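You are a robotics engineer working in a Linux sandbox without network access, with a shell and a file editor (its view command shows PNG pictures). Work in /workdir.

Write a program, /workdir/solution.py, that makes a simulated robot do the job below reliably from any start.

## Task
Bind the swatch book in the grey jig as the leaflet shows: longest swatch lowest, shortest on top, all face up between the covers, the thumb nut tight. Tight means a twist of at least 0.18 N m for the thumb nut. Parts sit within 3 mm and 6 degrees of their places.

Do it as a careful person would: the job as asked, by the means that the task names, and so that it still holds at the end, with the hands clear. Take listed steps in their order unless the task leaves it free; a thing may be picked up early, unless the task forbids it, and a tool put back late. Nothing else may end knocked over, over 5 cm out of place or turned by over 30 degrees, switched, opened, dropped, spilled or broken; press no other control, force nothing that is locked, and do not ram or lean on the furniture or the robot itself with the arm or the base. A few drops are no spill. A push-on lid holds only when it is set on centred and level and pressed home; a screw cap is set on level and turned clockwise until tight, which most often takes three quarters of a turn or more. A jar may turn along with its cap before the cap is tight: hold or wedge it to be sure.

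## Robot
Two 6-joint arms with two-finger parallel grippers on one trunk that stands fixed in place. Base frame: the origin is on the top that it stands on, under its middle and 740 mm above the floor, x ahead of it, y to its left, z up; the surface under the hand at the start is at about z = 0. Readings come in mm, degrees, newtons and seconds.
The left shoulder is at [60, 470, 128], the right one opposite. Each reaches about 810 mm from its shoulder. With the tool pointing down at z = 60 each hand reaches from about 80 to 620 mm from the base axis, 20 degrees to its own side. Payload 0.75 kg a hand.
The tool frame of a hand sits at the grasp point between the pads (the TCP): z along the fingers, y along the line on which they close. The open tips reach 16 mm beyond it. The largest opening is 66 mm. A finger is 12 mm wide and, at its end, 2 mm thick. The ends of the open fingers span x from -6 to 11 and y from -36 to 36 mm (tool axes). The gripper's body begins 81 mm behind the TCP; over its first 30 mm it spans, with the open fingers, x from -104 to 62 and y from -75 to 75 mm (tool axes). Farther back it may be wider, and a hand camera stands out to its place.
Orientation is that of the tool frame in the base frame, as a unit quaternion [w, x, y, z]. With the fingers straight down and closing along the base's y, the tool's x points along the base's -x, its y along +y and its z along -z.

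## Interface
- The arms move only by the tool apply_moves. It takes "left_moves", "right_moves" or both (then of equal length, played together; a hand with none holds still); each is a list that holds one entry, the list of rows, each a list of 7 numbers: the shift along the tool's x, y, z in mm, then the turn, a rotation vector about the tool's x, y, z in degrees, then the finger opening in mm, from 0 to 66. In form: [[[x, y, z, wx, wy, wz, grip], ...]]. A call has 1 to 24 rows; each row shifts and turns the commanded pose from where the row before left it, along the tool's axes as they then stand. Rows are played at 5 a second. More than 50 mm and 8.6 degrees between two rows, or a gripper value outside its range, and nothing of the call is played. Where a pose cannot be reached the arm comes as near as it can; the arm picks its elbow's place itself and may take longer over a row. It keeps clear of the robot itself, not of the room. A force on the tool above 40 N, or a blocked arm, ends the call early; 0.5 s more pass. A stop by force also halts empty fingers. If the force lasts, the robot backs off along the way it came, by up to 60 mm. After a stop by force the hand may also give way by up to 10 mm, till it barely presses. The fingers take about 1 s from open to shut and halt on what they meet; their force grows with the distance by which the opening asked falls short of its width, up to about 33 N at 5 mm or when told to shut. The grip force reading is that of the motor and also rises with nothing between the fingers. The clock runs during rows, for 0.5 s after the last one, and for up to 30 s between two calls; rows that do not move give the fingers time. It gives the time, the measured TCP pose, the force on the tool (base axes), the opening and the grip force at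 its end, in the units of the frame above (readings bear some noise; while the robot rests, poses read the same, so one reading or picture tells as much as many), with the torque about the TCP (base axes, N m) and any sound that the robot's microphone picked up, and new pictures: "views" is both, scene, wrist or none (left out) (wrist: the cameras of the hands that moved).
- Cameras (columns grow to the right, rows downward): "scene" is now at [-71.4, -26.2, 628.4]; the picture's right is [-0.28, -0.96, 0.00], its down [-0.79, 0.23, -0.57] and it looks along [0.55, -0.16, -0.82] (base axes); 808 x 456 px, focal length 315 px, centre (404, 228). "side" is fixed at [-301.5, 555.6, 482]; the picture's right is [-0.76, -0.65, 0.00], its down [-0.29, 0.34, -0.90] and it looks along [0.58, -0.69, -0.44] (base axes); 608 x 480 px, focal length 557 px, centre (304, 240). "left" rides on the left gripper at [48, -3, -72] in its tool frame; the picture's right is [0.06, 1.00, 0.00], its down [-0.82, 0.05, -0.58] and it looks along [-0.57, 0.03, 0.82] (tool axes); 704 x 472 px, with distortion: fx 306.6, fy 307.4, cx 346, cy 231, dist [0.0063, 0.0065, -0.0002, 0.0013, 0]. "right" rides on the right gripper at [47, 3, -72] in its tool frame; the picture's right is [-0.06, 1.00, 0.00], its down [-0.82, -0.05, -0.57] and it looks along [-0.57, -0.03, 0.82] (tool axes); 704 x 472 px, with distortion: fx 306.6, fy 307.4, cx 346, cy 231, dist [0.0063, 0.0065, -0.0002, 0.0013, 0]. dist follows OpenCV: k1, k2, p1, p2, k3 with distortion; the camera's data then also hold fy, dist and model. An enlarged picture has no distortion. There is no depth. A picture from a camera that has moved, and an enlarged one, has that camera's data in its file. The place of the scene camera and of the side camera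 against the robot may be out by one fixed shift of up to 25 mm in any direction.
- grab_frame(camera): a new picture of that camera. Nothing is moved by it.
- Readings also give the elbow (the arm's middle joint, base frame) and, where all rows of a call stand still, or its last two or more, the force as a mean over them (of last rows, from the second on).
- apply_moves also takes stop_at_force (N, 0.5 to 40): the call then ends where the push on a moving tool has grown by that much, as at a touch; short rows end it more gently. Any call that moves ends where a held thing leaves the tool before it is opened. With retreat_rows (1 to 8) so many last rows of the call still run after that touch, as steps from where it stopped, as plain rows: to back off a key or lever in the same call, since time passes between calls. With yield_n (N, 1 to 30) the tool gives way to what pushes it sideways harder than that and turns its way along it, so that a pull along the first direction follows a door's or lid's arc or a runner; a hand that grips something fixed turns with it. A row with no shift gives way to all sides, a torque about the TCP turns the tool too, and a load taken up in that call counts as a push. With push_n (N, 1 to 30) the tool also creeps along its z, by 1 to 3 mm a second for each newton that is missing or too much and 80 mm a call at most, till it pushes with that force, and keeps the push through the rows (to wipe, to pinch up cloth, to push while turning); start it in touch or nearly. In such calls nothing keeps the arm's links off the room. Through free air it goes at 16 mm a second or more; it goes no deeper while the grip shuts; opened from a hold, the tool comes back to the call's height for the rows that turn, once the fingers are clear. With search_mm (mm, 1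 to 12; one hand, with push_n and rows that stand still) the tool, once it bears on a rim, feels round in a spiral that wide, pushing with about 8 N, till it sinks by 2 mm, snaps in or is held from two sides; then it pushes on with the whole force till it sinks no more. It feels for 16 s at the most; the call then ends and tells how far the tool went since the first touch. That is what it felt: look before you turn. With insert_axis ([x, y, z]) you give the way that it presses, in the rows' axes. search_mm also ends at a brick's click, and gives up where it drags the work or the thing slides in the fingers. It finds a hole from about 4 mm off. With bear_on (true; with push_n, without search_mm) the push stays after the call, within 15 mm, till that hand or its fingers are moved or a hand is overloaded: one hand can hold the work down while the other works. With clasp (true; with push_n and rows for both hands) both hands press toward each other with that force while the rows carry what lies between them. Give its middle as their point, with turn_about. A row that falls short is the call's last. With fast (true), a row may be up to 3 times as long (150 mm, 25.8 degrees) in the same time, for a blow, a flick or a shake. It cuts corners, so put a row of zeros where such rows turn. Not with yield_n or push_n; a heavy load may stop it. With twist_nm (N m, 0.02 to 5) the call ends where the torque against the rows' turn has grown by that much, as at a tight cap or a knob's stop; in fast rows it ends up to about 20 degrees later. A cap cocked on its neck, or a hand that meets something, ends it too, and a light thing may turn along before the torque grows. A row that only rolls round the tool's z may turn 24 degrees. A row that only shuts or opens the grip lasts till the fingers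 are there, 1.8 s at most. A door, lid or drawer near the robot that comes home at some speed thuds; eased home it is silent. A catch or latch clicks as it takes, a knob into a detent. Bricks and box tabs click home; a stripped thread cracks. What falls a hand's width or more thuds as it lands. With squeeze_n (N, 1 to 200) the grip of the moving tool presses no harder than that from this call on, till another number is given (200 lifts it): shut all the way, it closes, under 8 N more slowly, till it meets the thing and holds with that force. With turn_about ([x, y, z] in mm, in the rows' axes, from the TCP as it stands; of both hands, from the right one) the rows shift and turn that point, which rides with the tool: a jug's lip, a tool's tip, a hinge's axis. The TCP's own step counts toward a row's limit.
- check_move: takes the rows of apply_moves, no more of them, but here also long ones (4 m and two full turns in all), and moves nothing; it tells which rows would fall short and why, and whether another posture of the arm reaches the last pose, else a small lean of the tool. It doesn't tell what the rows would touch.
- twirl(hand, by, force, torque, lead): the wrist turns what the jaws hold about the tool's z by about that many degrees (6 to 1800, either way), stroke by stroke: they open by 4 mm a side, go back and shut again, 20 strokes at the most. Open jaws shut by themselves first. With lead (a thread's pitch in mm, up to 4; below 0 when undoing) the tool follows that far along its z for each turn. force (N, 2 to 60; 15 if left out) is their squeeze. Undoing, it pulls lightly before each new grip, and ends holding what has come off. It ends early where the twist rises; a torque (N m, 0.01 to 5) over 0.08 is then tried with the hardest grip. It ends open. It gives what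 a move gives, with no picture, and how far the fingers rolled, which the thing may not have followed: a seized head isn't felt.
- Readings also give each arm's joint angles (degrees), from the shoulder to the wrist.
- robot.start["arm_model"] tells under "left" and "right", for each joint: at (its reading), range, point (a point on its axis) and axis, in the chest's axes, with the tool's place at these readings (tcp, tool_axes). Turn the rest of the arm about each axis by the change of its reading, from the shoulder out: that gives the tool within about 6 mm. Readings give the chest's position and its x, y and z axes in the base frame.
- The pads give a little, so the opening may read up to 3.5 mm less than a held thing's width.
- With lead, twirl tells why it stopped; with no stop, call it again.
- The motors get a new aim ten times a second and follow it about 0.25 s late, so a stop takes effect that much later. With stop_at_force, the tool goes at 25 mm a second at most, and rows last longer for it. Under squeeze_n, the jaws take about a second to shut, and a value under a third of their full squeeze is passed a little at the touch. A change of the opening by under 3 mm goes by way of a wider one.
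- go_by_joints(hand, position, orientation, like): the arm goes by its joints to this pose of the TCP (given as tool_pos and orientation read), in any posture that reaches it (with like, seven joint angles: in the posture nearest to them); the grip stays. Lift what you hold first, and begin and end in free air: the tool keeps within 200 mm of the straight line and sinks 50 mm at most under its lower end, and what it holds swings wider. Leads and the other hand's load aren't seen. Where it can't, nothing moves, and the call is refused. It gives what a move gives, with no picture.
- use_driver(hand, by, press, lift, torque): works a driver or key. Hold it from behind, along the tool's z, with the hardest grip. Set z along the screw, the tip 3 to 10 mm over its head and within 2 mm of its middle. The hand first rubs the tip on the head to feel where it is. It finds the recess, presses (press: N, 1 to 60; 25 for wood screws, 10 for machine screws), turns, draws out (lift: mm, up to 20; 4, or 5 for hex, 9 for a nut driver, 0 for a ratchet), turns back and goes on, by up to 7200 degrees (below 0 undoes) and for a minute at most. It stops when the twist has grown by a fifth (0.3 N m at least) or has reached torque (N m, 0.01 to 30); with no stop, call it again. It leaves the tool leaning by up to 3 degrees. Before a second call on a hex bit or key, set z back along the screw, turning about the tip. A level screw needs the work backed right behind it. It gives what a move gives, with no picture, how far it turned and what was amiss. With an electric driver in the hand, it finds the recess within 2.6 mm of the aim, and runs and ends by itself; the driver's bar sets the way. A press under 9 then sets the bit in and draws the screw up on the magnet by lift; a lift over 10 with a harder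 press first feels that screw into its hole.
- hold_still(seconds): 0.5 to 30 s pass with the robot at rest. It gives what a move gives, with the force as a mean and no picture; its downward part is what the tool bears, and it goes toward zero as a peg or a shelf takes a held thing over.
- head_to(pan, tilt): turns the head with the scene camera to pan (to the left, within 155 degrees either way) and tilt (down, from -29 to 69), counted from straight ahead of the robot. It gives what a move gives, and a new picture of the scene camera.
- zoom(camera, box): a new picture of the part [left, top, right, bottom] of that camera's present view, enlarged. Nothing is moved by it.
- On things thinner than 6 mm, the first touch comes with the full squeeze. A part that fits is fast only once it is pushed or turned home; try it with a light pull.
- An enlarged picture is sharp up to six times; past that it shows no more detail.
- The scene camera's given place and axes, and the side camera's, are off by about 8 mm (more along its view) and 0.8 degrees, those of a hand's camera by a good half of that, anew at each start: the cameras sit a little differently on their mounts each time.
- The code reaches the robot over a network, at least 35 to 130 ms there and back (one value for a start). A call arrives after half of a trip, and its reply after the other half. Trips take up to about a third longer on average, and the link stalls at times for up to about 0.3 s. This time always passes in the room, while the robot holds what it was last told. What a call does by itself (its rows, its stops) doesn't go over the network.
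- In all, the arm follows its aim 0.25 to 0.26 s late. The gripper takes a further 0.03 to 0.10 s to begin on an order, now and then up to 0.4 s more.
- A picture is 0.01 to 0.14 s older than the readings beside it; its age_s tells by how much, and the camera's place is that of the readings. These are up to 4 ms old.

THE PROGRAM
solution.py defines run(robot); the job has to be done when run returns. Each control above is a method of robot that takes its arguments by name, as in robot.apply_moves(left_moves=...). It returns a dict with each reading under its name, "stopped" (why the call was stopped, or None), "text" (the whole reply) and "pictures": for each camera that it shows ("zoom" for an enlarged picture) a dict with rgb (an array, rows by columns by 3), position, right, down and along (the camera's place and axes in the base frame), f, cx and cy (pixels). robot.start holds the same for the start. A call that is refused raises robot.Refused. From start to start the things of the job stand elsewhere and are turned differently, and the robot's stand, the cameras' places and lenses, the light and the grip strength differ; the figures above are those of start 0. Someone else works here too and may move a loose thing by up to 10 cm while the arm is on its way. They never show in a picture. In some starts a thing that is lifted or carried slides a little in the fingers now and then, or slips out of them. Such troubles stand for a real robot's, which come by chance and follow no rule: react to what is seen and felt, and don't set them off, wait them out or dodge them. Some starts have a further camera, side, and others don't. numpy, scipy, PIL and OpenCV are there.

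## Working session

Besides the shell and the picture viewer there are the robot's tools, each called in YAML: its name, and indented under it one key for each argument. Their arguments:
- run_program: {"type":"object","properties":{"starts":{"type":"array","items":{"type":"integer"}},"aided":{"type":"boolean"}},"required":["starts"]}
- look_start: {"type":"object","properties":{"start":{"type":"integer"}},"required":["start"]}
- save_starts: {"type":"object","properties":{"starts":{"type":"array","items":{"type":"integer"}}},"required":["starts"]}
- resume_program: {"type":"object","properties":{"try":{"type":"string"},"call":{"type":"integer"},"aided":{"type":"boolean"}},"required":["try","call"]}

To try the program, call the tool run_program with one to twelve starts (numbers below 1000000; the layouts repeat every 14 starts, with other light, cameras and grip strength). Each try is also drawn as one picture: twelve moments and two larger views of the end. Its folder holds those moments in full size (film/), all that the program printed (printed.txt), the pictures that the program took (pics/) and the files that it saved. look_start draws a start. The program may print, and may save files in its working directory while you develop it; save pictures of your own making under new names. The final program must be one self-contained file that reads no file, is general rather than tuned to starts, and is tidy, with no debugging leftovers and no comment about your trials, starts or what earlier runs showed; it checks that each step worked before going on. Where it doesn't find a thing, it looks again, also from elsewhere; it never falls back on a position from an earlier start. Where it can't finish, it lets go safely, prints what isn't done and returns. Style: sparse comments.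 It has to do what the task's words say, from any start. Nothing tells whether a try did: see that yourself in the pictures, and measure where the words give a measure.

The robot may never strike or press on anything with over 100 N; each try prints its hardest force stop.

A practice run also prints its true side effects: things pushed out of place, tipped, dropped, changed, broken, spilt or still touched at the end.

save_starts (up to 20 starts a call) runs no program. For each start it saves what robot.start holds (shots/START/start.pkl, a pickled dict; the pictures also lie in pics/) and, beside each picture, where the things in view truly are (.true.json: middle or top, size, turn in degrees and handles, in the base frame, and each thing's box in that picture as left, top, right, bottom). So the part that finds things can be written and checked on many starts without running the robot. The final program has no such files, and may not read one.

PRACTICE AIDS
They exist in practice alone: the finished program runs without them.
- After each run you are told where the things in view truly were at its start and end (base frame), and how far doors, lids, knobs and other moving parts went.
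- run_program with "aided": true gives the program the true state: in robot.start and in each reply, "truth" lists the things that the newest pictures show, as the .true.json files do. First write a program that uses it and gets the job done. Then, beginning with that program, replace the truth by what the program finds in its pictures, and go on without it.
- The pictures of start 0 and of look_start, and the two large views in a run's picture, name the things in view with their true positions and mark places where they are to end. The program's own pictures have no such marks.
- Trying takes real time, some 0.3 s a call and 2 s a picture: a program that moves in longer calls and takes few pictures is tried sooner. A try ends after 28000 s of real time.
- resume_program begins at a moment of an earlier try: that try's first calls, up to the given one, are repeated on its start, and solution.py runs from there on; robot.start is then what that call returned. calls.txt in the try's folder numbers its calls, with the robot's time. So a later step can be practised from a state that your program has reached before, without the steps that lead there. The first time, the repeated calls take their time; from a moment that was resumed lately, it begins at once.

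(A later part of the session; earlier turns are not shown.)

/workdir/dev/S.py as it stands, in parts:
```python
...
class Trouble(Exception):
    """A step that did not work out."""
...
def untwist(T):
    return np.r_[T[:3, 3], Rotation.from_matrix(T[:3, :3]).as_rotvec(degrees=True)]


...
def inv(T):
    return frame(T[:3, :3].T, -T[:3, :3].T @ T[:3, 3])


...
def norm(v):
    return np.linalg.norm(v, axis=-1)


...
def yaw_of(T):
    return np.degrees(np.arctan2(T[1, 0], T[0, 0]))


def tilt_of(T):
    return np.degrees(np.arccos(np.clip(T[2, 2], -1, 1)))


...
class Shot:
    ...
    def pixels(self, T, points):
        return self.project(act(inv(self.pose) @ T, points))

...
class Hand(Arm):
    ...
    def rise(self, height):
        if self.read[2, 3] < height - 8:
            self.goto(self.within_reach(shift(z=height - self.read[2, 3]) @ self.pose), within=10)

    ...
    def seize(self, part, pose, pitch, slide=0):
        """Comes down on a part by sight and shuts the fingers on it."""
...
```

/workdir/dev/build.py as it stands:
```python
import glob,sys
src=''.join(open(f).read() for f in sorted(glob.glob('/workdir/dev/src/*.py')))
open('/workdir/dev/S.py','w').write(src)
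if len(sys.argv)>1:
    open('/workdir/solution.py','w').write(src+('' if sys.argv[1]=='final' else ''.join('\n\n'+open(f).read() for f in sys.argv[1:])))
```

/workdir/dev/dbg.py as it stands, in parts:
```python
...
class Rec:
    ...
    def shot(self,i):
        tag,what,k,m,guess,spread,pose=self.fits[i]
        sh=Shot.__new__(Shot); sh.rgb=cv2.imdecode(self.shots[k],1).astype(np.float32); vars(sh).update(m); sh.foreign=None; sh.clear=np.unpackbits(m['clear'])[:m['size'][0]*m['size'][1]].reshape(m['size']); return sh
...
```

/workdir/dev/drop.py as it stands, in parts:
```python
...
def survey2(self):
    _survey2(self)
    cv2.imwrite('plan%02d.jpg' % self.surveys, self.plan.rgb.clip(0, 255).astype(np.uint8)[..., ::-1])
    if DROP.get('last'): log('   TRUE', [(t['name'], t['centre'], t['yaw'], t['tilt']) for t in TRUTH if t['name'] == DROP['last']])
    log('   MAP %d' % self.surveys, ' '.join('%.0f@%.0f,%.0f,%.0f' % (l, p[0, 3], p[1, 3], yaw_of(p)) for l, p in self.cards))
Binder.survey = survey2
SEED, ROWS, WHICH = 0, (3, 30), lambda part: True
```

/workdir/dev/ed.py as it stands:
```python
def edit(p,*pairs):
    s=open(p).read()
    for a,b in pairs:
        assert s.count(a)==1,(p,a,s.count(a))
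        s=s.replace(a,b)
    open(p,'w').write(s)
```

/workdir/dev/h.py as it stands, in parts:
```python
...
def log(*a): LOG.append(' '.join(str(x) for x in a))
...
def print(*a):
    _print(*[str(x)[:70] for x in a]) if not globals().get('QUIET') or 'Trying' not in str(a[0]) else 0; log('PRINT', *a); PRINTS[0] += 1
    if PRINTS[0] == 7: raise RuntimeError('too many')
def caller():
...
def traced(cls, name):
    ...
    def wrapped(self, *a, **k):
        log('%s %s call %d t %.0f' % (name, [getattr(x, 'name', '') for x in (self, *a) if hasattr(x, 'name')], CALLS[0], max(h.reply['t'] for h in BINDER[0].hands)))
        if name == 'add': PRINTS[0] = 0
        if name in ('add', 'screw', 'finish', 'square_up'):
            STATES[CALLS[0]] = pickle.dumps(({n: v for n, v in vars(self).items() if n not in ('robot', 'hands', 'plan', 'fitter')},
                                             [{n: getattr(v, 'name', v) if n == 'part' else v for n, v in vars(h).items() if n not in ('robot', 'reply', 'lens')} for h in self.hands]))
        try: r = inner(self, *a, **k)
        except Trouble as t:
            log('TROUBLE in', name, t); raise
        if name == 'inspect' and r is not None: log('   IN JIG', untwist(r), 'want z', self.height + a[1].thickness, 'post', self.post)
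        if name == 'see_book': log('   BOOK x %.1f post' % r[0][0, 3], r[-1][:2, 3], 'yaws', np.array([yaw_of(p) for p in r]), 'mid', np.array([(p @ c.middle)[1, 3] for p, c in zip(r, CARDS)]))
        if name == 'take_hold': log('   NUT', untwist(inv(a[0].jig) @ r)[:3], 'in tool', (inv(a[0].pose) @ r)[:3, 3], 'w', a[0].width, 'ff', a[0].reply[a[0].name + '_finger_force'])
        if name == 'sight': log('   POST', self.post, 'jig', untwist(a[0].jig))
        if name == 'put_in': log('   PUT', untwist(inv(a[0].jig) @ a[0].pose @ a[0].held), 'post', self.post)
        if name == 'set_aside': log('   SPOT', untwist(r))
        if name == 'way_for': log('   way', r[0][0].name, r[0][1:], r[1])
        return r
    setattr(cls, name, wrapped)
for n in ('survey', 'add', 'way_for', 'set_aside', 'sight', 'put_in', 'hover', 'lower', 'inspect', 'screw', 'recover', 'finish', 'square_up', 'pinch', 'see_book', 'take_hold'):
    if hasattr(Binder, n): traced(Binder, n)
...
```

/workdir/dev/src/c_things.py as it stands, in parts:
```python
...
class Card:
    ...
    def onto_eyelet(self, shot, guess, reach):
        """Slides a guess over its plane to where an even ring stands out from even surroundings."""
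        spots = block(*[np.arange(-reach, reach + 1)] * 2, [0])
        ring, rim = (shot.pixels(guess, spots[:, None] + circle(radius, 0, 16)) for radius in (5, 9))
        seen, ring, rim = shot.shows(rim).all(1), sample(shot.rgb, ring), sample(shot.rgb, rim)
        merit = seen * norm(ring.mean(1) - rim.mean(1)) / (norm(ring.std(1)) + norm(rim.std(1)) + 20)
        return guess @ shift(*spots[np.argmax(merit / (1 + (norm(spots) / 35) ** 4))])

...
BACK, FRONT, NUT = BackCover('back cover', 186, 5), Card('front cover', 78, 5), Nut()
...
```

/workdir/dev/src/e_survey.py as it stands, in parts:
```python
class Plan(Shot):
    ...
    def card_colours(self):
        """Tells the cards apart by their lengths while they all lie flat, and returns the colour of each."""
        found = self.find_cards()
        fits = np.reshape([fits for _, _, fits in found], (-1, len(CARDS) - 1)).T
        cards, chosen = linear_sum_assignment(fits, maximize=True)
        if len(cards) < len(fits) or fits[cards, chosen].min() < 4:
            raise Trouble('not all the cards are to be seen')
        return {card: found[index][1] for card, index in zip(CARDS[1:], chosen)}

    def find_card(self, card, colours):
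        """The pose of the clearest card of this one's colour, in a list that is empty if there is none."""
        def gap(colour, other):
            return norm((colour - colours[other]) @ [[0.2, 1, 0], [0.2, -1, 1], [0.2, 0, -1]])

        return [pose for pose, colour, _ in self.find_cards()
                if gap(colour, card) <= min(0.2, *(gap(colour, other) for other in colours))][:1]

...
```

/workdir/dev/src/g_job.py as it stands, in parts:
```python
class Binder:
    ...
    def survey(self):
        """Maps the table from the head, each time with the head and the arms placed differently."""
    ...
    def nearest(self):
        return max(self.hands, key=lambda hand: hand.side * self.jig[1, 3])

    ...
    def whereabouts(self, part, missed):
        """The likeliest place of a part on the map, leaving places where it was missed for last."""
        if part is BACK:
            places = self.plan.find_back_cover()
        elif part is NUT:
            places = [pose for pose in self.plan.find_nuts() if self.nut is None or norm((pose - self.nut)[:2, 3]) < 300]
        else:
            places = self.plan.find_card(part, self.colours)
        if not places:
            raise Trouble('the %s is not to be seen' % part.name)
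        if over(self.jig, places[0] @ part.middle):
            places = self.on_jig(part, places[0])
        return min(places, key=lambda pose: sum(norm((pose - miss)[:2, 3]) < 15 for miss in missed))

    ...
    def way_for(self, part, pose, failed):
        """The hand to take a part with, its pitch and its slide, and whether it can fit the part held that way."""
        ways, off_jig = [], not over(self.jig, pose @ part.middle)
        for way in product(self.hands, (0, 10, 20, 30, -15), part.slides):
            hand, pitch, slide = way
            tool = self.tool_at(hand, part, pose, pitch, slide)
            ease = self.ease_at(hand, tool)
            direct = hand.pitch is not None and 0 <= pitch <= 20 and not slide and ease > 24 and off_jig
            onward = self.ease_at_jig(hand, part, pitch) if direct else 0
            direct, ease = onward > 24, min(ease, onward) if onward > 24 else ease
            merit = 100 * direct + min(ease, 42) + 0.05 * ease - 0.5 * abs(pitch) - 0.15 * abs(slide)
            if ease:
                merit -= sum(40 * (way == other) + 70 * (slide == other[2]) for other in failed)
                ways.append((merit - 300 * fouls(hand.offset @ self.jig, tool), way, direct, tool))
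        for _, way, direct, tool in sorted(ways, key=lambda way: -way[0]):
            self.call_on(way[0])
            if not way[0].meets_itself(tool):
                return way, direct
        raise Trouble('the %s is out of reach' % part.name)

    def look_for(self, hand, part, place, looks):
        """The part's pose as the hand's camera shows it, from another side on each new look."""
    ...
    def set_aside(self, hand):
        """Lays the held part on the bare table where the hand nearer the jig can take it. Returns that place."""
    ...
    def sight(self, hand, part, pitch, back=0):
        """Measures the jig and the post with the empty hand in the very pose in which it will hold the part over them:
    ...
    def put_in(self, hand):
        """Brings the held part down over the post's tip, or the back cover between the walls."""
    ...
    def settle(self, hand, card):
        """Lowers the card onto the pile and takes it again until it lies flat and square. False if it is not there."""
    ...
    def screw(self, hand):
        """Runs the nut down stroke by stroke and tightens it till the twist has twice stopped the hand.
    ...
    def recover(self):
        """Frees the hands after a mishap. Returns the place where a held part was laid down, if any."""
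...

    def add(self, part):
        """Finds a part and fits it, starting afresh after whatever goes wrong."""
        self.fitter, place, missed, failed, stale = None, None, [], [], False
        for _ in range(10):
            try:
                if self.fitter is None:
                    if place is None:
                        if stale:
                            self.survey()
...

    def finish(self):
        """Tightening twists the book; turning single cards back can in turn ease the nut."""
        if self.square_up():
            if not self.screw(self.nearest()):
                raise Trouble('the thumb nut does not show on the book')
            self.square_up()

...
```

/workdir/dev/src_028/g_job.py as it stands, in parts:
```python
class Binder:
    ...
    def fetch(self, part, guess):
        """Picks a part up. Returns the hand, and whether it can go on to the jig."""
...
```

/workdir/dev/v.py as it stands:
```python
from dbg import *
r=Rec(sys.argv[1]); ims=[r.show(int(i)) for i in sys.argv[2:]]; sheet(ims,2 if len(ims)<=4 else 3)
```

```bash
cd /workdir/dev && python3 - <<'E'
from ed import edit
s=open('src/g_job.py').read()
a=s.index('    def add(self, part):'); b=s.index('    def finish(self):')
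s=s[:a]+'''    def fetch(self, part, place, missed, failed):
        """Brings a part into the jig. If it has to be laid down on the way, returns that place."""
        missed.append(place)
        if norm((place - self.jig)[:2, 3]) < 12 and tilt_of(place) < 1:  # it has dropped into place
            self.fitter = self.nearest()
            return None
        (hand, pitch, slide), direct = self.way_for(part, place, failed)
        if direct:
            self.sight(hand, part, pitch)
        pose = self.look_for(hand, part, place, len(missed) - 1)
        missed.pop()
        failed.append((hand, pitch, slide))
        hand.seize(part, pose, pitch, slide)
        failed.clear()
        hand.rise(self.CRUISE)
        return self.put_in(hand) if direct else self.set_aside(hand)

    def add(self, part):
        """Finds a part and fits it, starting afresh after whatever goes wrong."""
        self.fitter, place, missed, failed = None, None, [], []
        for tries in range(14):
            try:
                if self.fitter is None:
                    if place is None and tries:
                        self.survey()
                    place = self.fetch(part, self.whereabouts(part, missed) if place is None else place, missed, failed)
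                    if place is not None:
                        continue
                if self.screw(self.fitter) if part is NUT else self.settle(self.fitter, part):
                    return
                self.fitter = None
                raise Trouble('the %s is not in the jig' % part.name)
            except Trouble as trouble:
                print('Trying again:', trouble)
                place = self.recover()
        raise Trouble('the %s could not be fitted' % part.name)

'''+s[b:]
open('src/g_job.py','w').write(s)
edit('src/g_job.py',("70 * (slide == other[2])","55 * (slide == other[2])"),("sum(norm((pose - miss)[:2, 3]) < 15","sum(norm((pose - miss)[:3, 3]) < 15"))
edit('drop.py',("    log('   MAP %d' % self.surveys, ' '.join('%.0f@%.0f,%.0f,%.0f' % (l, p[0, 3], p[1, 3], yaw_of(p)) for l, p in self.cards))\n","    log('   MAP %d' % self.surveys)\n"))
edit('h.py',("        if name == 'set_aside':","        if name == 'whereabouts': log('   PLACE', untwist(inv(self.jig) @ r))\n        if name == 'set_aside':"),("('survey', 'add', 'way_for',","('survey', 'add', 'whereabouts', 'way_for',"),("PRINTS[0] == 7","PRINTS[0] == 9"))
E
python3 build.py h.py drop.py; cat > t47.py <<'E'
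# eyelet prior: does it change the recorded first looks?
from dbg import *
n=ch=0
for d in sorted(glob.glob('/workdir/runs/03[89]*')):
    r=Rec(d.split('/')[-1]); last=None
    for i,(tag,what,k,m,guess,spread,pose) in enumerate(r.fits):
        if 'match' in tag and spread[0]>=18 and what not in('back cover','thumb nut') and (k,spread[0])!=last:
            last=(k,spread[0]); sh=r.shot(i)
            if sh.rgb.mean()>0:
                e=FRONT.onto_eyelet(sh,guess,12+1.5*spread[0]); a=sh.pixels(e,[0,0,0]); b=sh.pixels(pose,[0,0,0]); n+=1
                if norm(a-b)>8: ch+=1; print(d[-13:],i,what,spread[0],'new',untwist(inv(guess)@e)[:2],'old',untwist(inv(guess)@pose)[:3])
print(n,ch)
E
python3 t47.py
```

```text
/038_start135 95 128 mm swatch 18 new [  9. -19.] old [17.56 24.12 -7.58]
/038_start135 107 128 mm swatch 18 new [  6. -20.] old [ 27.19 -37.78   0.94]
/038_start135 110 128 mm swatch 22 new [  6. -20.] old [ 32.12 -39.48  -5.13]
/038_start135 121 128 mm swatch 18 new [  8. -20.] old [ 2.55  0.27 -4.11]
/038_start190 85 140 mm swatch 18 new [  9. -18.] old [ 11.93   5.07 -10.96]
ns/039_start4 135 128 mm swatch 18 new [-5. -2.] old [-8.26 34.04  6.77]
ns/039_start4 136 128 mm swatch 22 new [-5. -2.] old [-12.08  33.12  12.  ]
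ns/039_start4 153 128 mm swatch 18 new [-7. -4.] old [-4.51 33.46 -0.05]
ns/039_start4 154 128 mm swatch 22 new [-7. -4.] old [-4.8  33.31  0.54]
287 9
```

```bash
cd /workdir/dev && grep -n -A7 "#85 " ../runs/038_start190/log.txt | cut -c1-200; python3 v.py 038_start190 85 87
```

```text
182:  #85 look_for/match 140 mm swatch [358.5 298.    7.8   1.7   6.7  -6.3] d [ 11.9   5.1 -11.    1.4   6.8  -0.3] sup [0.66, 1.0, 1.0, 0.18]
183-  #86 add/look_for 140 mm swatch [358.9 298.    7.3   1.7   6.6  -6.3] d [ 12.4   5.1 -11.5   1.3   6.7  -0.3] sup [0.66, 1.0, 1.0, 0.29]
184-  #87 look_for/match 140 mm swatch [350.2 297.3  15.6   0.8   2.5  -7.3] d [ 3.8  3.4 -3.2  0.7  2.5 -1.3] sup [0.97, 1.0, 0.5, 0.82]
185-PRINT Trying again: this is not the 140 mm swatch
186-recover [] call 297 t 434
187-survey [] call 297 t 434
188-way_for ['140 mm swatch'] call 304 t 444
189-   way right (0, 0) True
```

View /workdir/pics/m.png

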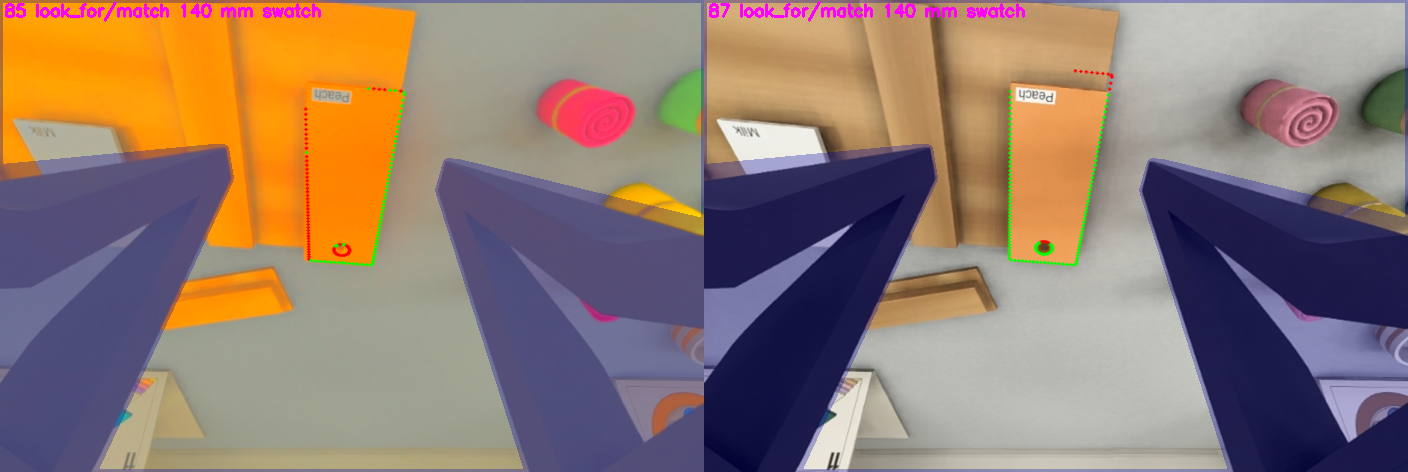

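```bash
cd /workdir/dev && python3 build.py h.py drop.py
```

```text
(no output)
```

run_program:
  starts: [0,1,3,4,5,7,8,9,12,13,146,2]
  aided: true

```text
start 0: the program ran to its end; ended at 41 s after 14 calls; force stops 0; side effects: none; picture: runs/040_start0/film.png
truly, at the start (base frame, mm): back cover middle [427.0, 163.0, 43.0], turned 20.0 degrees; grey swatch middle [246.0, -333.0, 18.0], turned -70.0 degrees; blue swatch middle [192.0, 181.0, 18.0], turned -65.0 degrees; green swatch middle [270.0, 30.0, 18.0], turned -65.0 degrees; yellow swatch middle [320.0, -488.0, 18.0], turned -70.0 degrees; orange swatch middle [172.0, 266.0, 18.0], turned -65.0 degrees; pink swatch middle [246.0, -243.0, 18.0], turned -70.0 degrees; purple swatch middle [308.0, -401.0, 18.0], turned -70.0 degrees; white swatch middle [261.0, 120.0, 18.0], turned -65.0 degrees; front cover middle [468.0, -219.0, 19.0], turned -153.0 degrees; thumb nut middle [431.0, -394.0, 8.0], turned -93.0 degrees; card rest middle [427.0, 163.0, 8.0], turned 20.0 degrees; card rest middle [210.0, 143.0, 8.0], turned -65.0 degrees; leaflet middle [631.0, -7.0, 133.0], turned -90.0 degrees; card rest middle [260.0, -373.0, 8.0], turned -70.0 degrees; card rest middle [468.0, -219.0, 8.0], turned -153.0 degrees
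truly, at the end (base frame, mm): back cover middle [427.0, 163.0, 43.0], turned 20.0 degrees; grey swatch middle [246.0, -333.0, 18.0], turned -70.0 degrees; blue swatch middle [192.0, 181.0, 18.0], turned -65.0 degrees; green swatch middle [270.0, 30.0, 18.0], turned -65.0 degrees; yellow swatch middle [320.0, -488.0, 18.0], turned -70.0 degrees; orange swatch middle [172.0, 266.0, 18.0], turned -65.0 degrees; pink swatch middle [246.0, -243.0, 18.0], turned -70.0 degrees; purple swatch middle [308.0, -401.0, 18.0], turned -70.0 degrees; white swatch middle [261.0, 120.0, 18.0], turned -65.0 degrees; front cover middle [468.0, -219.0, 19.0], turned -153.0 degrees; thumb nut middle [431.0, -394.0, 8.0], turned -93.0 degrees; rolled sock middle [322.0, 435.0, 22.0], turned -23.0 degrees; rolled sock middle [250.0, 435.0, 22.0], turned -90.0 degrees; card rest middle [468.0, -219.0, 8.0], turned -153.0 degrees; rolled sock middle [394.0, 435.0, 22.0], turned 44.0 degrees; card rest middle [210.0, 143.0, 8.0], turned -65.0 degrees
^^^^^^^^^^^^^^^^^^^^^^^^^^^^^^^^^^^^^^^^^^^^^^^^^^^^^^^^^^^^^^^^^^^^^^

start 1: the program ran to its end; ended at 45 s after 17 calls; force stops 0; side effects: none; picture: runs/040_start1/film.png
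truly, at the start (base frame, mm): back cover middle [456.0, 215.0, 43.0], turned -25.0 degrees; grey swatch middle [255.0, -198.0, 18.0], turned -108.0 degrees; blue swatch middle [237.0, 327.0, 18.0], turned -101.0 degrees; green swatch middle [211.0, 158.0, 18.0], turned -101.0 degrees; yellow swatch middle [219.0, -365.0, 18.0], turned -108.0 degrees; orange swatch middle [270.0, 407.0, 18.0], turned -101.0 degrees; pink swatch middle [310.0, -126.0, 18.0], turned -108.0 degrees; purple swatch middle [262.0, -290.0, 18.0], turned -108.0 degrees; white swatch middle [257.0, 236.0, 18.0], turned -101.0 degrees; front cover middle [435.0, -200.0, 19.0], turned 167.0 degrees; thumb nut middle [501.0, -196.0, 8.0], turned -80.0 degrees; card rest middle [229.0, 285.0, 8.0], turned -101.0 degrees; card rest middle [456.0, 215.0, 8.0], turned -25.0 degrees; card rest middle [241.0, -238.0, 8.0], turned -108.0 degrees; card rest middle [435.0, -200.0, 8.0], turned 167.0 degrees; leaflet middle [644.0, -35.0, 133.0], turned -90.0 degrees
truly, at the end (base frame, mm): back cover middle [456.0, 215.0, 43.0], turned -25.0 degrees; grey swatch middle [255.0, -198.0, 18.0], turned -108.0 degrees; blue swatch middle [237.0, 327.0, 18.0], turned -101.0 degrees; green swatch middle [211.0, 158.0, 18.0], turned -101.0 degrees; yellow swatch middle [219.0, -365.0, 18.0], turned -108.0 degrees; orange swatch middle [270.0, 407.0, 18.0], turned -101.0 degrees; pink swatch middle [310.0, -126.0, 18.0], turned -108.0 degrees; purple swatch middle [262.0, -290.0, 18.0], turned -108.0 degrees; white swatch middle [257.0, 236.0, 18.0], turned -101.0 degrees; front cover middle [435.0, -200.0, 19.0], turned 167.0 degrees; thumb nut middle [501.0, -196.0, 8.0], turned -80.0 degrees; card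 rest middle [229.0, 285.0, 8.0], turned -101.0 degrees; card rest middle [241.0, -238.0, 8.0], turned -108.0 degrees; card rest middle [435.0, -200.0, 8.0], turned 167.0 degrees; card rest middle [456.0, 215.0, 8.0], turned -25.0 degrees; rolled sock middle [322.0, 535.0, 22.0], turned -23.0 degrees
^^^^^^^^^^^^^^^^^^^^^^^^^^^^^^^^^^^^^^^^^^^^^^^^^^^^^^^^^^^^^^^^^^^^^^

start 3: the program ran to its end; ended at 47 s after 17 calls; force stops 0; side effects: none; picture: runs/040_start3/film.png
truly, at the start (base frame, mm): back cover middle [453.0, 165.0, 43.0], turned 0.0 degrees; grey swatch middle [289.0, -230.0, 18.0], turned -96.0 degrees; blue swatch middle [255.0, 295.0, 18.0], turned -75.0 degrees; green swatch middle [305.0, 132.0, 18.0], turned -75.0 degrees; yellow swatch middle [288.0, -401.0, 18.0], turned -96.0 degrees; orange swatch middle [251.0, 382.0, 18.0], turned -75.0 degrees; pink swatch middle [328.0, -149.0, 18.0], turned -96.0 degrees; purple swatch middle [316.0, -318.0, 18.0], turned -96.0 degrees; white swatch middle [312.0, 222.0, 18.0], turned -75.0 degrees; front cover middle [444.0, -172.0, 19.0], turned -163.0 degrees; thumb nut middle [484.0, -252.0, 8.0], turned 87.0 degrees; card rest middle [285.0, -272.0, 8.0], turned -96.0 degrees; card rest middle [453.0, 165.0, 8.0], turned 0.0 degrees; card rest middle [444.0, -172.0, 8.0], turned -163.0 degrees; card rest middle [266.0, 254.0, 8.0], turned -75.0 degrees; leaflet middle [629.0, 49.0, 133.0], turned -84.0 degrees
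truly, at the end (base frame, mm): back cover middle [453.0, 165.0, 43.0], turned 0.0 degrees; grey swatch middle [289.0, -230.0, 18.0], turned -96.0 degrees; blue swatch middle [255.0, 295.0, 18.0], turned -75.0 degrees; green swatch middle [305.0, 132.0, 18.0], turned -75.0 degrees; yellow swatch middle [288.0, -401.0, 18.0], turned -96.0 degrees; orange swatch middle [251.0, 382.0, 18.0], turned -75.0 degrees; pink swatch middle [328.0, -149.0, 18.0], turned -96.0 degrees; purple swatch middle [316.0, -318.0, 18.0], turned -96.0 degrees; white swatch middle [312.0, 222.0, 18.0], turned -75.0 degrees; front cover middle [444.0, -172.0, 19.0], turned -163.0 degrees; thumb nut middle [484.0, -252.0, 8.0], turned 87.0 degrees; card rest middle [266.0, 254.0, 8.0], turned -75.0 degrees; card rest middle [453.0, 165.0, 8.0], turned 0.0 degrees; card rest middle [444.0, -172.0, 8.0], turned -163.0 degrees; card rest middle [285.0, -272.0, 8.0], turned -96.0 degrees; rolled sock middle [322.0, 535.0, 22.0], turned -23.0 degrees
^^^^^^^^^^^^^^^^^^^^^^^^^^^^^^^^^^^^^^^^^^^^^^^^^^^^^^^^^^^^^^^^^^^^^^

start 4: the program ran to its end; ended at 41 s after 14 calls; force stops 0; side effects: none; picture: runs/040_start4/film.png
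truly, at the start (base frame, mm): back cover middle [409.0, 121.0, 43.0], turned 4.0 degrees; grey swatch middle [244.0, -279.0, 18.0], turned -93.0 degrees; blue swatch middle [206.0, 235.0, 18.0], turned -67.0 degrees; green swatch middle [276.0, 80.0, 18.0], turned -67.0 degrees; yellow swatch middle [255.0, -450.0, 18.0], turned -93.0 degrees; orange swatch middle [190.0, 320.0, 18.0], turned -67.0 degrees; pink swatch middle [278.0, -195.0, 18.0], turned -93.0 degrees; purple swatch middle [276.0, -365.0, 18.0], turned -93.0 degrees; white swatch middle [271.0, 170.0, 18.0], turned -67.0 degrees; front cover middle [453.0, -240.0, 19.0], turned -170.0 degrees; thumb nut middle [468.0, -334.0, 8.0], turned -98.0 degrees; card rest middle [409.0, 121.0, 8.0], turned 4.0 degrees; card rest middle [242.0, -321.0, 8.0], turned -93.0 degrees; card rest middle [222.0, 196.0, 8.0], turned -67.0 degrees; card rest middle [453.0, -240.0, 8.0], turned -170.0 degrees; leaflet middle [640.0, 11.0, 133.0], turned -89.0 degrees
truly, at the end (base frame, mm): back cover middle [409.0, 121.0, 43.0], turned 4.0 degrees; grey swatch middle [244.0, -279.0, 18.0], turned -93.0 degrees; blue swatch middle [206.0, 235.0, 18.0], turned -67.0 degrees; green swatch middle [276.0, 80.0, 18.0], turned -67.0 degrees; yellow swatch middle [255.0, -450.0, 18.0], turned -93.0 degrees; orange swatch middle [190.0, 320.0, 18.0], turned -67.0 degrees; pink swatch middle [278.0, -195.0, 18.0], turned -93.0 degrees; purple swatch middle [276.0, -365.0, 18.0], turned -93.0 degrees; white swatch middle [271.0, 170.0, 18.0], turned -67.0 degrees; front cover middle [453.0, -240.0, 19.0], turned -170.0 degrees; thumb nut middle [468.0, -334.0, 8.0], turned -98.0 degrees; card rest middle [409.0, 121.0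, 8.0], turned 4.0 degrees; rolled sock middle [322.0, 485.0, 22.0], turned -23.0 degrees; card rest middle [242.0, -321.0, 8.0], turned -93.0 degrees; card rest middle [222.0, 196.0, 8.0], turned -67.0 degrees; rolled sock middle [250.0, 485.0, 22.0], turned -90.0 degrees
^^^^^^^^^^^^^^^^^^^^^^^^^^^^^^^^^^^^^^^^^^^^^^^^^^^^^^^^^^^^^^^^^^^^^^

start 5: the program ran to its end; ended at 41 s after 14 calls; force stops 0; side effects: none; picture: runs/040_start5/film.png
truly, at the start (base frame, mm): back cover middle [450.0, 98.0, 43.0], turned 3.0 degrees; grey swatch middle [231.0, -291.0, 18.0], turned -81.0 degrees; blue swatch middle [283.0, 261.0, 18.0], turned -102.0 degrees; green swatch middle [254.0, 93.0, 18.0], turned -102.0 degrees; yellow swatch middle [276.0, -456.0, 18.0], turned -81.0 degrees; orange swatch middle [317.0, 340.0, 18.0], turned -102.0 degrees; pink swatch middle [247.0, -203.0, 18.0], turned -81.0 degrees; purple swatch middle [280.0, -369.0, 18.0], turned -81.0 degrees; white swatch middle [301.0, 170.0, 18.0], turned -102.0 degrees; front cover middle [433.0, -193.0, 19.0], turned 144.0 degrees; thumb nut middle [424.0, -359.0, 8.0], turned -99.0 degrees; card rest middle [450.0, 98.0, 8.0], turned 3.0 degrees; card rest middle [274.0, 219.0, 8.0], turned -102.0 degrees; card rest middle [433.0, -193.0, 8.0], turned 144.0 degrees; card rest middle [238.0, -333.0, 8.0], turned -81.0 degrees; leaflet middle [609.0, -66.0, 133.0], turned -89.0 degrees
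truly, at the end (base frame, mm): back cover middle [450.0, 98.0, 43.0], turned 3.0 degrees; grey swatch middle [231.0, -291.0, 18.0], turned -81.0 degrees; blue swatch middle [283.0, 261.0, 18.0], turned -102.0 degrees; green swatch middle [254.0, 93.0, 18.0], turned -102.0 degrees; yellow swatch middle [276.0, -456.0, 18.0], turned -81.0 degrees; orange swatch middle [317.0, 340.0, 18.0], turned -102.0 degrees; pink swatch middle [247.0, -203.0, 18.0], turned -81.0 degrees; purple swatch middle [280.0, -369.0, 18.0], turned -81.0 degrees; white swatch middle [301.0, 170.0, 18.0], turned -102.0 degrees; front cover middle [433.0, -193.0, 19.0], turned 144.0 degrees; thumb nut middle [424.0, -359.0, 8.0], turned -99.0 degrees; card rest middle [433.0, -193.0, 8.0], turned 144.0 degrees; card rest middle [450.0, 98.0, 8.0], turned 3.0 degrees; card rest middle [274.0, 219.0, 8.0], turned -102.0 degrees; rolled sock middle [322.0, 485.0, 22.0], turned -23.0 degrees; rolled sock middle [250.0, 485.0, 22.0], turned -90.0 degrees
^^^^^^^^^^^^^^^^^^^^^^^^^^^^^^^^^^^^^^^^^^^^^^^^^^^^^^^^^^^^^^^^^^^^^^

start 7: the program ran to its end; ended at 42 s after 14 calls; force stops 0; side effects: none; picture: runs/040_start7/film.png
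truly, at the start (base frame, mm): back cover middle [357.0, 229.0, 43.0], turned -2.0 degrees; grey swatch middle [244.0, -258.0, 18.0], turned -87.0 degrees; blue swatch middle [211.0, 238.0, 18.0], turned -87.0 degrees; green swatch middle [227.0, 68.0, 18.0], turned -87.0 degrees; yellow swatch middle [272.0, -426.0, 18.0], turned -87.0 degrees; orange swatch middle [224.0, 324.0, 18.0], turned -87.0 degrees; pink swatch middle [268.0, -171.0, 18.0], turned -87.0 degrees; purple swatch middle [284.0, -340.0, 18.0], turned -87.0 degrees; white swatch middle [252.0, 155.0, 18.0], turned -87.0 degrees; front cover middle [397.0, -188.0, 19.0], turned 168.0 degrees; thumb nut middle [392.0, -350.0, 8.0], turned -85.0 degrees; card rest middle [397.0, -188.0, 8.0], turned 168.0 degrees; card rest middle [246.0, -300.0, 8.0], turned -87.0 degrees; leaflet middle [567.0, 27.0, 133.0], turned -95.0 degrees; card rest middle [357.0, 229.0, 8.0], turned -2.0 degrees; card rest middle [213.0, 195.0, 8.0], turned -87.0 degrees
truly, at the end (base frame, mm): back cover middle [357.0, 229.0, 43.0], turned -2.0 degrees; grey swatch middle [244.0, -258.0, 18.0], turned -87.0 degrees; blue swatch middle [211.0, 238.0, 18.0], turned -87.0 degrees; green swatch middle [227.0, 68.0, 18.0], turned -87.0 degrees; yellow swatch middle [272.0, -426.0, 18.0], turned -87.0 degrees; orange swatch middle [224.0, 324.0, 18.0], turned -87.0 degrees; pink swatch middle [268.0, -171.0, 18.0], turned -87.0 degrees; purple swatch middle [284.0, -340.0, 18.0], turned -87.0 degrees; white swatch middle [252.0, 155.0, 18.0], turned -87.0 degrees; front cover middle [397.0, -188.0, 19.0], turned 168.0 degrees; thumb nut middle [392.0, -350.0, 8.0], turned -85.0 degrees; card rest middle [213.0, 195.0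, 8.0], turned -87.0 degrees; card rest middle [357.0, 229.0, 8.0], turned -2.0 degrees; card rest middle [397.0, -188.0, 8.0], turned 168.0 degrees; rolled sock middle [272.0, 485.0, 22.0], turned -23.0 degrees; rolled sock middle [344.0, 485.0, 22.0], turned 44.0 degrees
^^^^^^^^^^^^^^^^^^^^^^^^^^^^^^^^^^^^^^^^^^^^^^^^^^^^^^^^^^^^^^^^^^^^^^

start 8: the program ran to its end; ended at 45 s after 17 calls; force stops 0; side effects: none; picture: runs/040_start8/film.png
truly, at the start (base frame, mm): back cover middle [425.0, 150.0, 43.0], turned 11.0 degrees; grey swatch middle [271.0, -327.0, 18.0], turned -83.0 degrees; blue swatch middle [269.0, 221.0, 18.0], turned -97.0 degrees; green swatch middle [255.0, 51.0, 18.0], turned -97.0 degrees; yellow swatch middle [309.0, -494.0, 18.0], turned -83.0 degrees; orange swatch middle [297.0, 303.0, 18.0], turned -97.0 degrees; pink swatch middle [291.0, -239.0, 18.0], turned -83.0 degrees; purple swatch middle [317.0, -407.0, 18.0], turned -83.0 degrees; white swatch middle [295.0, 132.0, 18.0], turned -97.0 degrees; front cover middle [429.0, -233.0, 19.0], turned -175.0 degrees; thumb nut middle [421.0, -360.0, 8.0], turned 74.0 degrees; card rest middle [425.0, 150.0, 8.0], turned 11.0 degrees; card rest middle [264.0, 178.0, 8.0], turned -97.0 degrees; card rest middle [276.0, -369.0, 8.0], turned -83.0 degrees; card rest middle [429.0, -233.0, 8.0], turned -175.0 degrees; leaflet middle [620.0, -132.0, 133.0], turned -94.0 degrees
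truly, at the end (base frame, mm): back cover middle [425.0, 150.0, 43.0], turned 11.0 degrees; grey swatch middle [271.0, -327.0, 18.0], turned -83.0 degrees; blue swatch middle [269.0, 221.0, 18.0], turned -97.0 degrees; green swatch middle [255.0, 51.0, 18.0], turned -97.0 degrees; yellow swatch middle [309.0, -494.0, 18.0], turned -83.0 degrees; orange swatch middle [297.0, 303.0, 18.0], turned -97.0 degrees; pink swatch middle [291.0, -239.0, 18.0], turned -83.0 degrees; purple swatch middle [317.0, -407.0, 18.0], turned -83.0 degrees; white swatch middle [295.0, 132.0, 18.0], turned -97.0 degrees; front cover middle [429.0, -233.0, 19.0], turned -175.0 degrees; thumb nut middle [421.0, -360.0, 8.0], turned 74.0 degrees; card rest middle [429.0, -233.0, 8.0], turned -175.0 degrees; rolled sock middle [322.0, 435.0, 22.0], turned -23.0 degrees; rolled sock middle [250.0, 435.0, 22.0], turned -90.0 degrees; rolled sock middle [394.0, 435.0, 22.0], turned 44.0 degrees; card rest middle [276.0, -369.0, 8.0], turned -83.0 degrees
^^^^^^^^^^^^^^^^^^^^^^^^^^^^^^^^^^^^^^^^^^^^^^^^^^^^^^^^^^^^^^^^^^^^^^

start 9: the program ran to its end; ended at 41 s after 14 calls; force stops 0; side effects: none; picture: runs/040_start9/film.png
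truly, at the start (base frame, mm): back cover middle [466.0, 265.0, 43.0], turned 3.0 degrees; grey swatch middle [228.0, -143.0, 18.0], turned -109.0 degrees; blue swatch middle [320.0, 344.0, 18.0], turned -91.0 degrees; green swatch middle [323.0, 174.0, 18.0], turned -91.0 degrees; yellow swatch middle [189.0, -310.0, 18.0], turned -109.0 degrees; orange swatch middle [339.0, 429.0, 18.0], turned -91.0 degrees; pink swatch middle [284.0, -73.0, 18.0], turned -109.0 degrees; purple swatch middle [234.0, -235.0, 18.0], turned -109.0 degrees; white swatch middle [355.0, 259.0, 18.0], turned -91.0 degrees; front cover middle [450.0, -6.0, 19.0], turned -168.0 degrees; thumb nut middle [497.0, -225.0, 8.0], turned -66.0 degrees; card rest middle [319.0, 302.0, 8.0], turned -91.0 degrees; card rest middle [466.0, 265.0, 8.0], turned 3.0 degrees; card rest middle [450.0, -6.0, 8.0], turned -168.0 degrees; card rest middle [214.0, -183.0, 8.0], turned -109.0 degrees; leaflet middle [654.0, 35.0, 133.0], turned -93.0 degrees
truly, at the end (base frame, mm): back cover middle [466.0, 265.0, 43.0], turned 3.0 degrees; grey swatch middle [228.0, -143.0, 18.0], turned -109.0 degrees; blue swatch middle [320.0, 344.0, 18.0], turned -91.0 degrees; green swatch middle [323.0, 174.0, 18.0], turned -91.0 degrees; yellow swatch middle [189.0, -310.0, 18.0], turned -109.0 degrees; orange swatch middle [339.0, 429.0, 18.0], turned -91.0 degrees; pink swatch middle [284.0, -73.0, 18.0], turned -109.0 degrees; purple swatch middle [234.0, -235.0, 18.0], turned -109.0 degrees; white swatch middle [355.0, 259.0, 18.0], turned -91.0 degrees; front cover middle [450.0, -6.0, 19.0], turned -168.0 degrees; thumb nut middle [497.0, -225.0, 8.0], turned -66.0 degrees; card rest middle [450.0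, -6.0, 8.0], turned -168.0 degrees; card rest middle [319.0, 302.0, 8.0], turned -91.0 degrees; card rest middle [214.0, -183.0, 8.0], turned -109.0 degrees; card rest middle [466.0, 265.0, 8.0], turned 3.0 degrees; rolled sock middle [322.0, 585.0, 22.0], turned -23.0 degrees
^^^^^^^^^^^^^^^^^^^^^^^^^^^^^^^^^^^^^^^^^^^^^^^^^^^^^^^^^^^^^^^^^^^^^^

start 12: the program ran to its end; ended at 42 s after 14 calls; force stops 0; side effects: none; picture: runs/040_start12/film.png
truly, at the start (base frame, mm): back cover middle [451.0, 117.0, 43.0], turned 18.0 degrees; grey swatch middle [237.0, -342.0, 18.0], turned -74.0 degrees; blue swatch middle [268.0, 192.0, 18.0], turned -90.0 degrees; green swatch middle [275.0, 22.0, 18.0], turned -90.0 degrees; yellow swatch middle [302.0, -500.0, 18.0], turned -74.0 degrees; orange swatch middle [286.0, 277.0, 18.0], turned -90.0 degrees; pink swatch middle [242.0, -252.0, 18.0], turned -74.0 degrees; purple swatch middle [296.0, -413.0, 18.0], turned -74.0 degrees; white swatch middle [304.0, 107.0, 18.0], turned -90.0 degrees; front cover middle [441.0, -192.0, 19.0], turned -173.0 degrees; thumb nut middle [410.0, -373.0, 8.0], turned -21.0 degrees; card rest middle [268.0, 149.0, 8.0], turned -90.0 degrees; card rest middle [451.0, 117.0, 8.0], turned 18.0 degrees; card rest middle [249.0, -382.0, 8.0], turned -74.0 degrees; card rest middle [441.0, -192.0, 8.0], turned -173.0 degrees; leaflet middle [641.0, -163.0, 133.0], turned -91.0 degrees
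truly, at the end (base frame, mm): back cover middle [451.0, 117.0, 43.0], turned 18.0 degrees; grey swatch middle [237.0, -342.0, 18.0], turned -74.0 degrees; blue swatch middle [268.0, 192.0, 18.0], turned -90.0 degrees; green swatch middle [275.0, 22.0, 18.0], turned -90.0 degrees; yellow swatch middle [302.0, -500.0, 18.0], turned -74.0 degrees; orange swatch middle [286.0, 277.0, 18.0], turned -90.0 degrees; pink swatch middle [242.0, -252.0, 18.0], turned -74.0 degrees; purple swatch middle [296.0, -413.0, 18.0], turned -74.0 degrees; white swatch middle [304.0, 107.0, 18.0], turned -90.0 degrees; front cover middle [441.0, -192.0, 19.0], turned -173.0 degrees; thumb nut middle [410.0, -373.0, 8.0], turned -21.0 degrees; card rest middle [441.0, -192.0, 8.0], turned -173.0 degrees; rolled sock middle [322.0, 435.0, 22.0], turned -23.0 degrees; rolled sock middle [250.0, 435.0, 22.0], turned -90.0 degrees; card rest middle [268.0, 149.0, 8.0], turned -90.0 degrees; rolled sock middle [394.0, 435.0, 22.0], turned 44.0 degrees
^^^^^^^^^^^^^^^^^^^^^^^^^^^^^^^^^^^^^^^^^^^^^^^^^^^^^^^^^^^^^^^^^^^^^^

start 13: the program ran to its end; ended at 42 s after 14 calls; force stops 0; side effects: none; picture: runs/040_start13/film.png
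truly, at the start (base frame, mm): back cover middle [444.0, 224.0, 43.0], turned 2.0 degrees; grey swatch middle [225.0, -279.0, 18.0], turned -88.0 degrees; blue swatch middle [263.0, 232.0, 18.0], turned -75.0 degrees; green swatch middle [312.0, 69.0, 18.0], turned -75.0 degrees; yellow swatch middle [250.0, -448.0, 18.0], turned -88.0 degrees; orange swatch middle [258.0, 319.0, 18.0], turned -75.0 degrees; pink swatch middle [251.0, -193.0, 18.0], turned -88.0 degrees; purple swatch middle [264.0, -363.0, 18.0], turned -88.0 degrees; white swatch middle [319.0, 159.0, 18.0], turned -75.0 degrees; front cover middle [409.0, -232.0, 19.0], turned 149.0 degrees; thumb nut middle [376.0, -346.0, 8.0], turned -60.0 degrees; card rest middle [274.0, 191.0, 8.0], turned -75.0 degrees; card rest middle [444.0, 224.0, 8.0], turned 2.0 degrees; card rest middle [409.0, -232.0, 8.0], turned 149.0 degrees; card rest middle [226.0, -322.0, 8.0], turned -88.0 degrees; leaflet middle [617.0, -152.0, 133.0], turned -96.0 degrees
truly, at the end (base frame, mm): back cover middle [444.0, 224.0, 43.0], turned 2.0 degrees; grey swatch middle [225.0, -279.0, 18.0], turned -88.0 degrees; blue swatch middle [263.0, 232.0, 18.0], turned -75.0 degrees; green swatch middle [312.0, 69.0, 18.0], turned -75.0 degrees; yellow swatch middle [250.0, -448.0, 18.0], turned -88.0 degrees; orange swatch middle [258.0, 319.0, 18.0], turned -75.0 degrees; pink swatch middle [251.0, -193.0, 18.0], turned -88.0 degrees; purple swatch middle [264.0, -363.0, 18.0], turned -88.0 degrees; white swatch middle [319.0, 159.0, 18.0], turned -75.0 degrees; front cover middle [409.0, -232.0, 19.0], turned 149.0 degrees; thumb nut middle [376.0, -346.0, 8.0], turned -60.0 degrees; card rest middle [409.0, -232.0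, 8.0], turned 149.0 degrees; card rest middle [274.0, 191.0, 8.0], turned -75.0 degrees; rolled sock middle [322.0, 485.0, 22.0], turned -23.0 degrees; rolled sock middle [250.0, 485.0, 22.0], turned -90.0 degrees; card rest middle [226.0, -322.0, 8.0], turned -88.0 degrees
^^^^^^^^^^^^^^^^^^^^^^^^^^^^^^^^^^^^^^^^^^^^^^^^^^^^^^^^^^^^^^^^^^^^^^

start 146: the program ran to its end; ended at 41 s after 14 calls; force stops 0; side effects: none; picture: runs/040_start146/film.png
truly, at the start (base frame, mm): back cover middle [384.0, 255.0, 43.0], turned -3.0 degrees; grey swatch middle [241.0, -181.0, 18.0], turned -70.0 degrees; blue swatch middle [253.0, 342.0, 18.0], turned -90.0 degrees; green swatch middle [258.0, 172.0, 18.0], turned -90.0 degrees; yellow swatch middle [317.0, -334.0, 18.0], turned -70.0 degrees; orange swatch middle [271.0, 427.0, 18.0], turned -90.0 degrees; pink swatch middle [239.0, -91.0, 18.0], turned -70.0 degrees; purple swatch middle [304.0, -248.0, 18.0], turned -70.0 degrees; white swatch middle [288.0, 257.0, 18.0], turned -90.0 degrees; front cover middle [461.0, -59.0, 19.0], turned -172.0 degrees; thumb nut middle [467.0, -248.0, 8.0], turned -80.0 degrees; card rest middle [384.0, 255.0, 8.0], turned -3.0 degrees; card rest middle [253.0, 299.0, 8.0], turned -90.0 degrees; card rest middle [255.0, -220.0, 8.0], turned -70.0 degrees; card rest middle [461.0, -59.0, 8.0], turned -172.0 degrees; leaflet middle [636.0, 107.0, 133.0], turned -96.0 degrees
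truly, at the end (base frame, mm): back cover middle [384.0, 255.0, 43.0], turned -3.0 degrees; grey swatch middle [241.0, -181.0, 18.0], turned -70.0 degrees; blue swatch middle [253.0, 342.0, 18.0], turned -90.0 degrees; green swatch middle [258.0, 172.0, 18.0], turned -90.0 degrees; yellow swatch middle [317.0, -334.0, 18.0], turned -70.0 degrees; orange swatch middle [271.0, 427.0, 18.0], turned -90.0 degrees; pink swatch middle [239.0, -91.0, 18.0], turned -70.0 degrees; purple swatch middle [304.0, -248.0, 18.0], turned -70.0 degrees; white swatch middle [288.0, 257.0, 18.0], turned -90.0 degrees; front cover middle [461.0, -59.0, 19.0], turned -172.0 degrees; thumb nut middle [467.0, -248.0, 8.0], turned -80.0 degrees; card rest middle [253.0, 299.0, 8.0], turned -90.0 degrees; card rest middle [384.0, 255.0, 8.0], turned -3.0 degrees; card rest middle [461.0, -59.0, 8.0], turned -172.0 degrees; card rest middle [255.0, -220.0, 8.0], turned -70.0 degrees; rolled sock middle [322.0, 585.0, 22.0], turned -23.0 degrees
^^^^^^^^^^^^^^^^^^^^^^^^^^^^^^^^^^^^^^^^^^^^^^^^^^^^^^^^^^^^^^^^^^^^^^

start 2: the program ran to its end; ended at 40 s after 14 calls; force stops 0; side effects: none; picture: runs/040_start2/film.png
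truly, at the start (base frame, mm): back cover middle [488.0, 282.0, 38.0], turned 1.0 degrees; grey swatch middle [227.0, -164.0, 18.0], turned -78.0 degrees; blue swatch middle [277.0, 330.0, 18.0], turned -110.0 degrees; green swatch middle [224.0, 169.0, 18.0], turned -110.0 degrees; yellow swatch middle [279.0, -327.0, 18.0], turned -78.0 degrees; orange swatch middle [323.0, 404.0, 18.0], turned -110.0 degrees; pink swatch middle [240.0, -75.0, 18.0], turned -78.0 degrees; purple swatch middle [280.0, -240.0, 18.0], turned -78.0 degrees; white swatch middle [282.0, 238.0, 18.0], turned -110.0 degrees; front cover middle [428.0, -61.0, 19.0], turned -171.0 degrees; thumb nut middle [426.0, -209.0, 8.0], turned -13.0 degrees; card rest middle [262.0, 291.0, 8.0], turned -110.0 degrees; card rest middle [454.0, 269.0, 8.0], turned -1.0 degrees; card rest middle [428.0, -61.0, 8.0], turned -171.0 degrees; card rest middle [236.0, -206.0, 8.0], turned -78.0 degrees; leaflet middle [620.0, 162.0, 133.0], turned -91.0 degrees
truly, at the end (base frame, mm): back cover middle [488.0, 282.0, 38.0], turned 1.0 degrees; grey swatch middle [227.0, -164.0, 18.0], turned -78.0 degrees; blue swatch middle [277.0, 330.0, 18.0], turned -110.0 degrees; green swatch middle [224.0, 169.0, 18.0], turned -110.0 degrees; yellow swatch middle [279.0, -327.0, 18.0], turned -78.0 degrees; orange swatch middle [323.0, 404.0, 18.0], turned -110.0 degrees; pink swatch middle [240.0, -75.0, 18.0], turned -78.0 degrees; purple swatch middle [280.0, -240.0, 18.0], turned -78.0 degrees; white swatch middle [282.0, 238.0, 18.0], turned -110.0 degrees; front cover middle [428.0, -61.0, 19.0], turned -171.0 degrees; thumb nut middle [426.0, -209.0, 8.0], turned -13.0 degrees; card rest middle [428.0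, -61.0, 8.0], turned -171.0 degrees; card rest middle [262.0, 291.0, 8.0], turned -110.0 degrees; card rest middle [236.0, -206.0, 8.0], turned -78.0 degrees; card rest middle [454.0, 269.0, 8.0], turned -1.0 degrees; rolled sock middle [322.0, 585.0, 22.0], turned -23.0 degrees
^^^^^^^^^^^^^^^^^^^^^^^^^^^^^^^^^^^^^^^^^^^^^^^^^^^^^^^^^^^^^^^^^^^^^^
```

```bash
cd /workdir/dev && tail -22 ../runs/040_start0/log.txt | cut -c1-200
```

```text
  #9 prepare/see_jig jig_shape [ 371.6 -118.4    6.5   -2.3   -0.9   -1.6] d [  1.2 -14.8   6.5  -2.3  -0.9  -0.2] sup [0.99, 1.0]
  #10 prepare/see_jig jig_shape [ 371.2 -103.9    1.1   -0.5   -0.1   -1.6] d [ 0.5 -0.3  1.1 -0.5 -0.1 -0.2] sup [0.16, 0.27]
  #11 prepare/see_jig jig_shape [373.8 -88.3   2.3   0.9  -0.5   2.2] d [ 2.7 15.3  2.3  0.9 -0.5  3.6] sup [1.0, 1.0]
add ['back cover'] call 14 t 41
Traceback (most recent call last):
  File "solution.py", line 1488, in run
    try: (globals().get('experiment') or _run)(Counting(robot))
         ~~~~~~~~~~~~~~~~~~~~~~~~~~~~~~~~~~~~~^^^^^^^^^^^^^^^^^
  File "solution.py", line 1374, in run
    binder.add(undone[0])
    ~~~~~~~~~~^^^^^^^^^^^
  File "solution.py", line 1464, in wrapped
    STATES[CALLS[0]] = pickle.dumps(({n: v for n, v in vars(self).items() if n not in ('robot', 'hands', 'plan', 'fitter')},
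                       ~~~~~~~~~~~~^^^^^^^^^^^^^^^^^^^^^^^^^^^^^^^^^^^^^^^^^^^^^^^^^^^^^^^^^^^^^^^^^^^^^^^^^^^^^^^^^^^^^^^^^
_pickle.PicklingError: Can't pickle <class '<run_path>.Card'>: import of module '<run_path>' failed

PRINT ^^^^^^^^^^^^^^^^^^^^^^^^^^^^^^^^^^^^^^^^^^^^^^^^^^^^^^^^^^^^^^^^^^^^^^^^^^^^^^^^^^^^^^^^^^^^^^^^^^^
_pickle.PicklingError: Can't pickle <class '<run_path>.Card'>: import of module '<run_path>' failed

END real 114 calls 14
```

```bash
cd /workdir/dev && python3 - <<'E'
from ed import edit
edit('src/e_survey.py',("return {card: found[index][1]","return {card.name: found[index][1]"),
("        def gap(colour, other):\n            return norm((colour - colours[other])","        def gap(colour, name):\n            return norm((colour - colours[name])"),
("if gap(colour, card) <= min(0.2, *(gap(colour, other) for other in colours))","if gap(colour, card.name) <= min(0.2, *(gap(colour, name) for name in colours))"))
E
rm -rf ../runs/040_*; python3 build.py h.py drop.py
```

```text
(no output)
```

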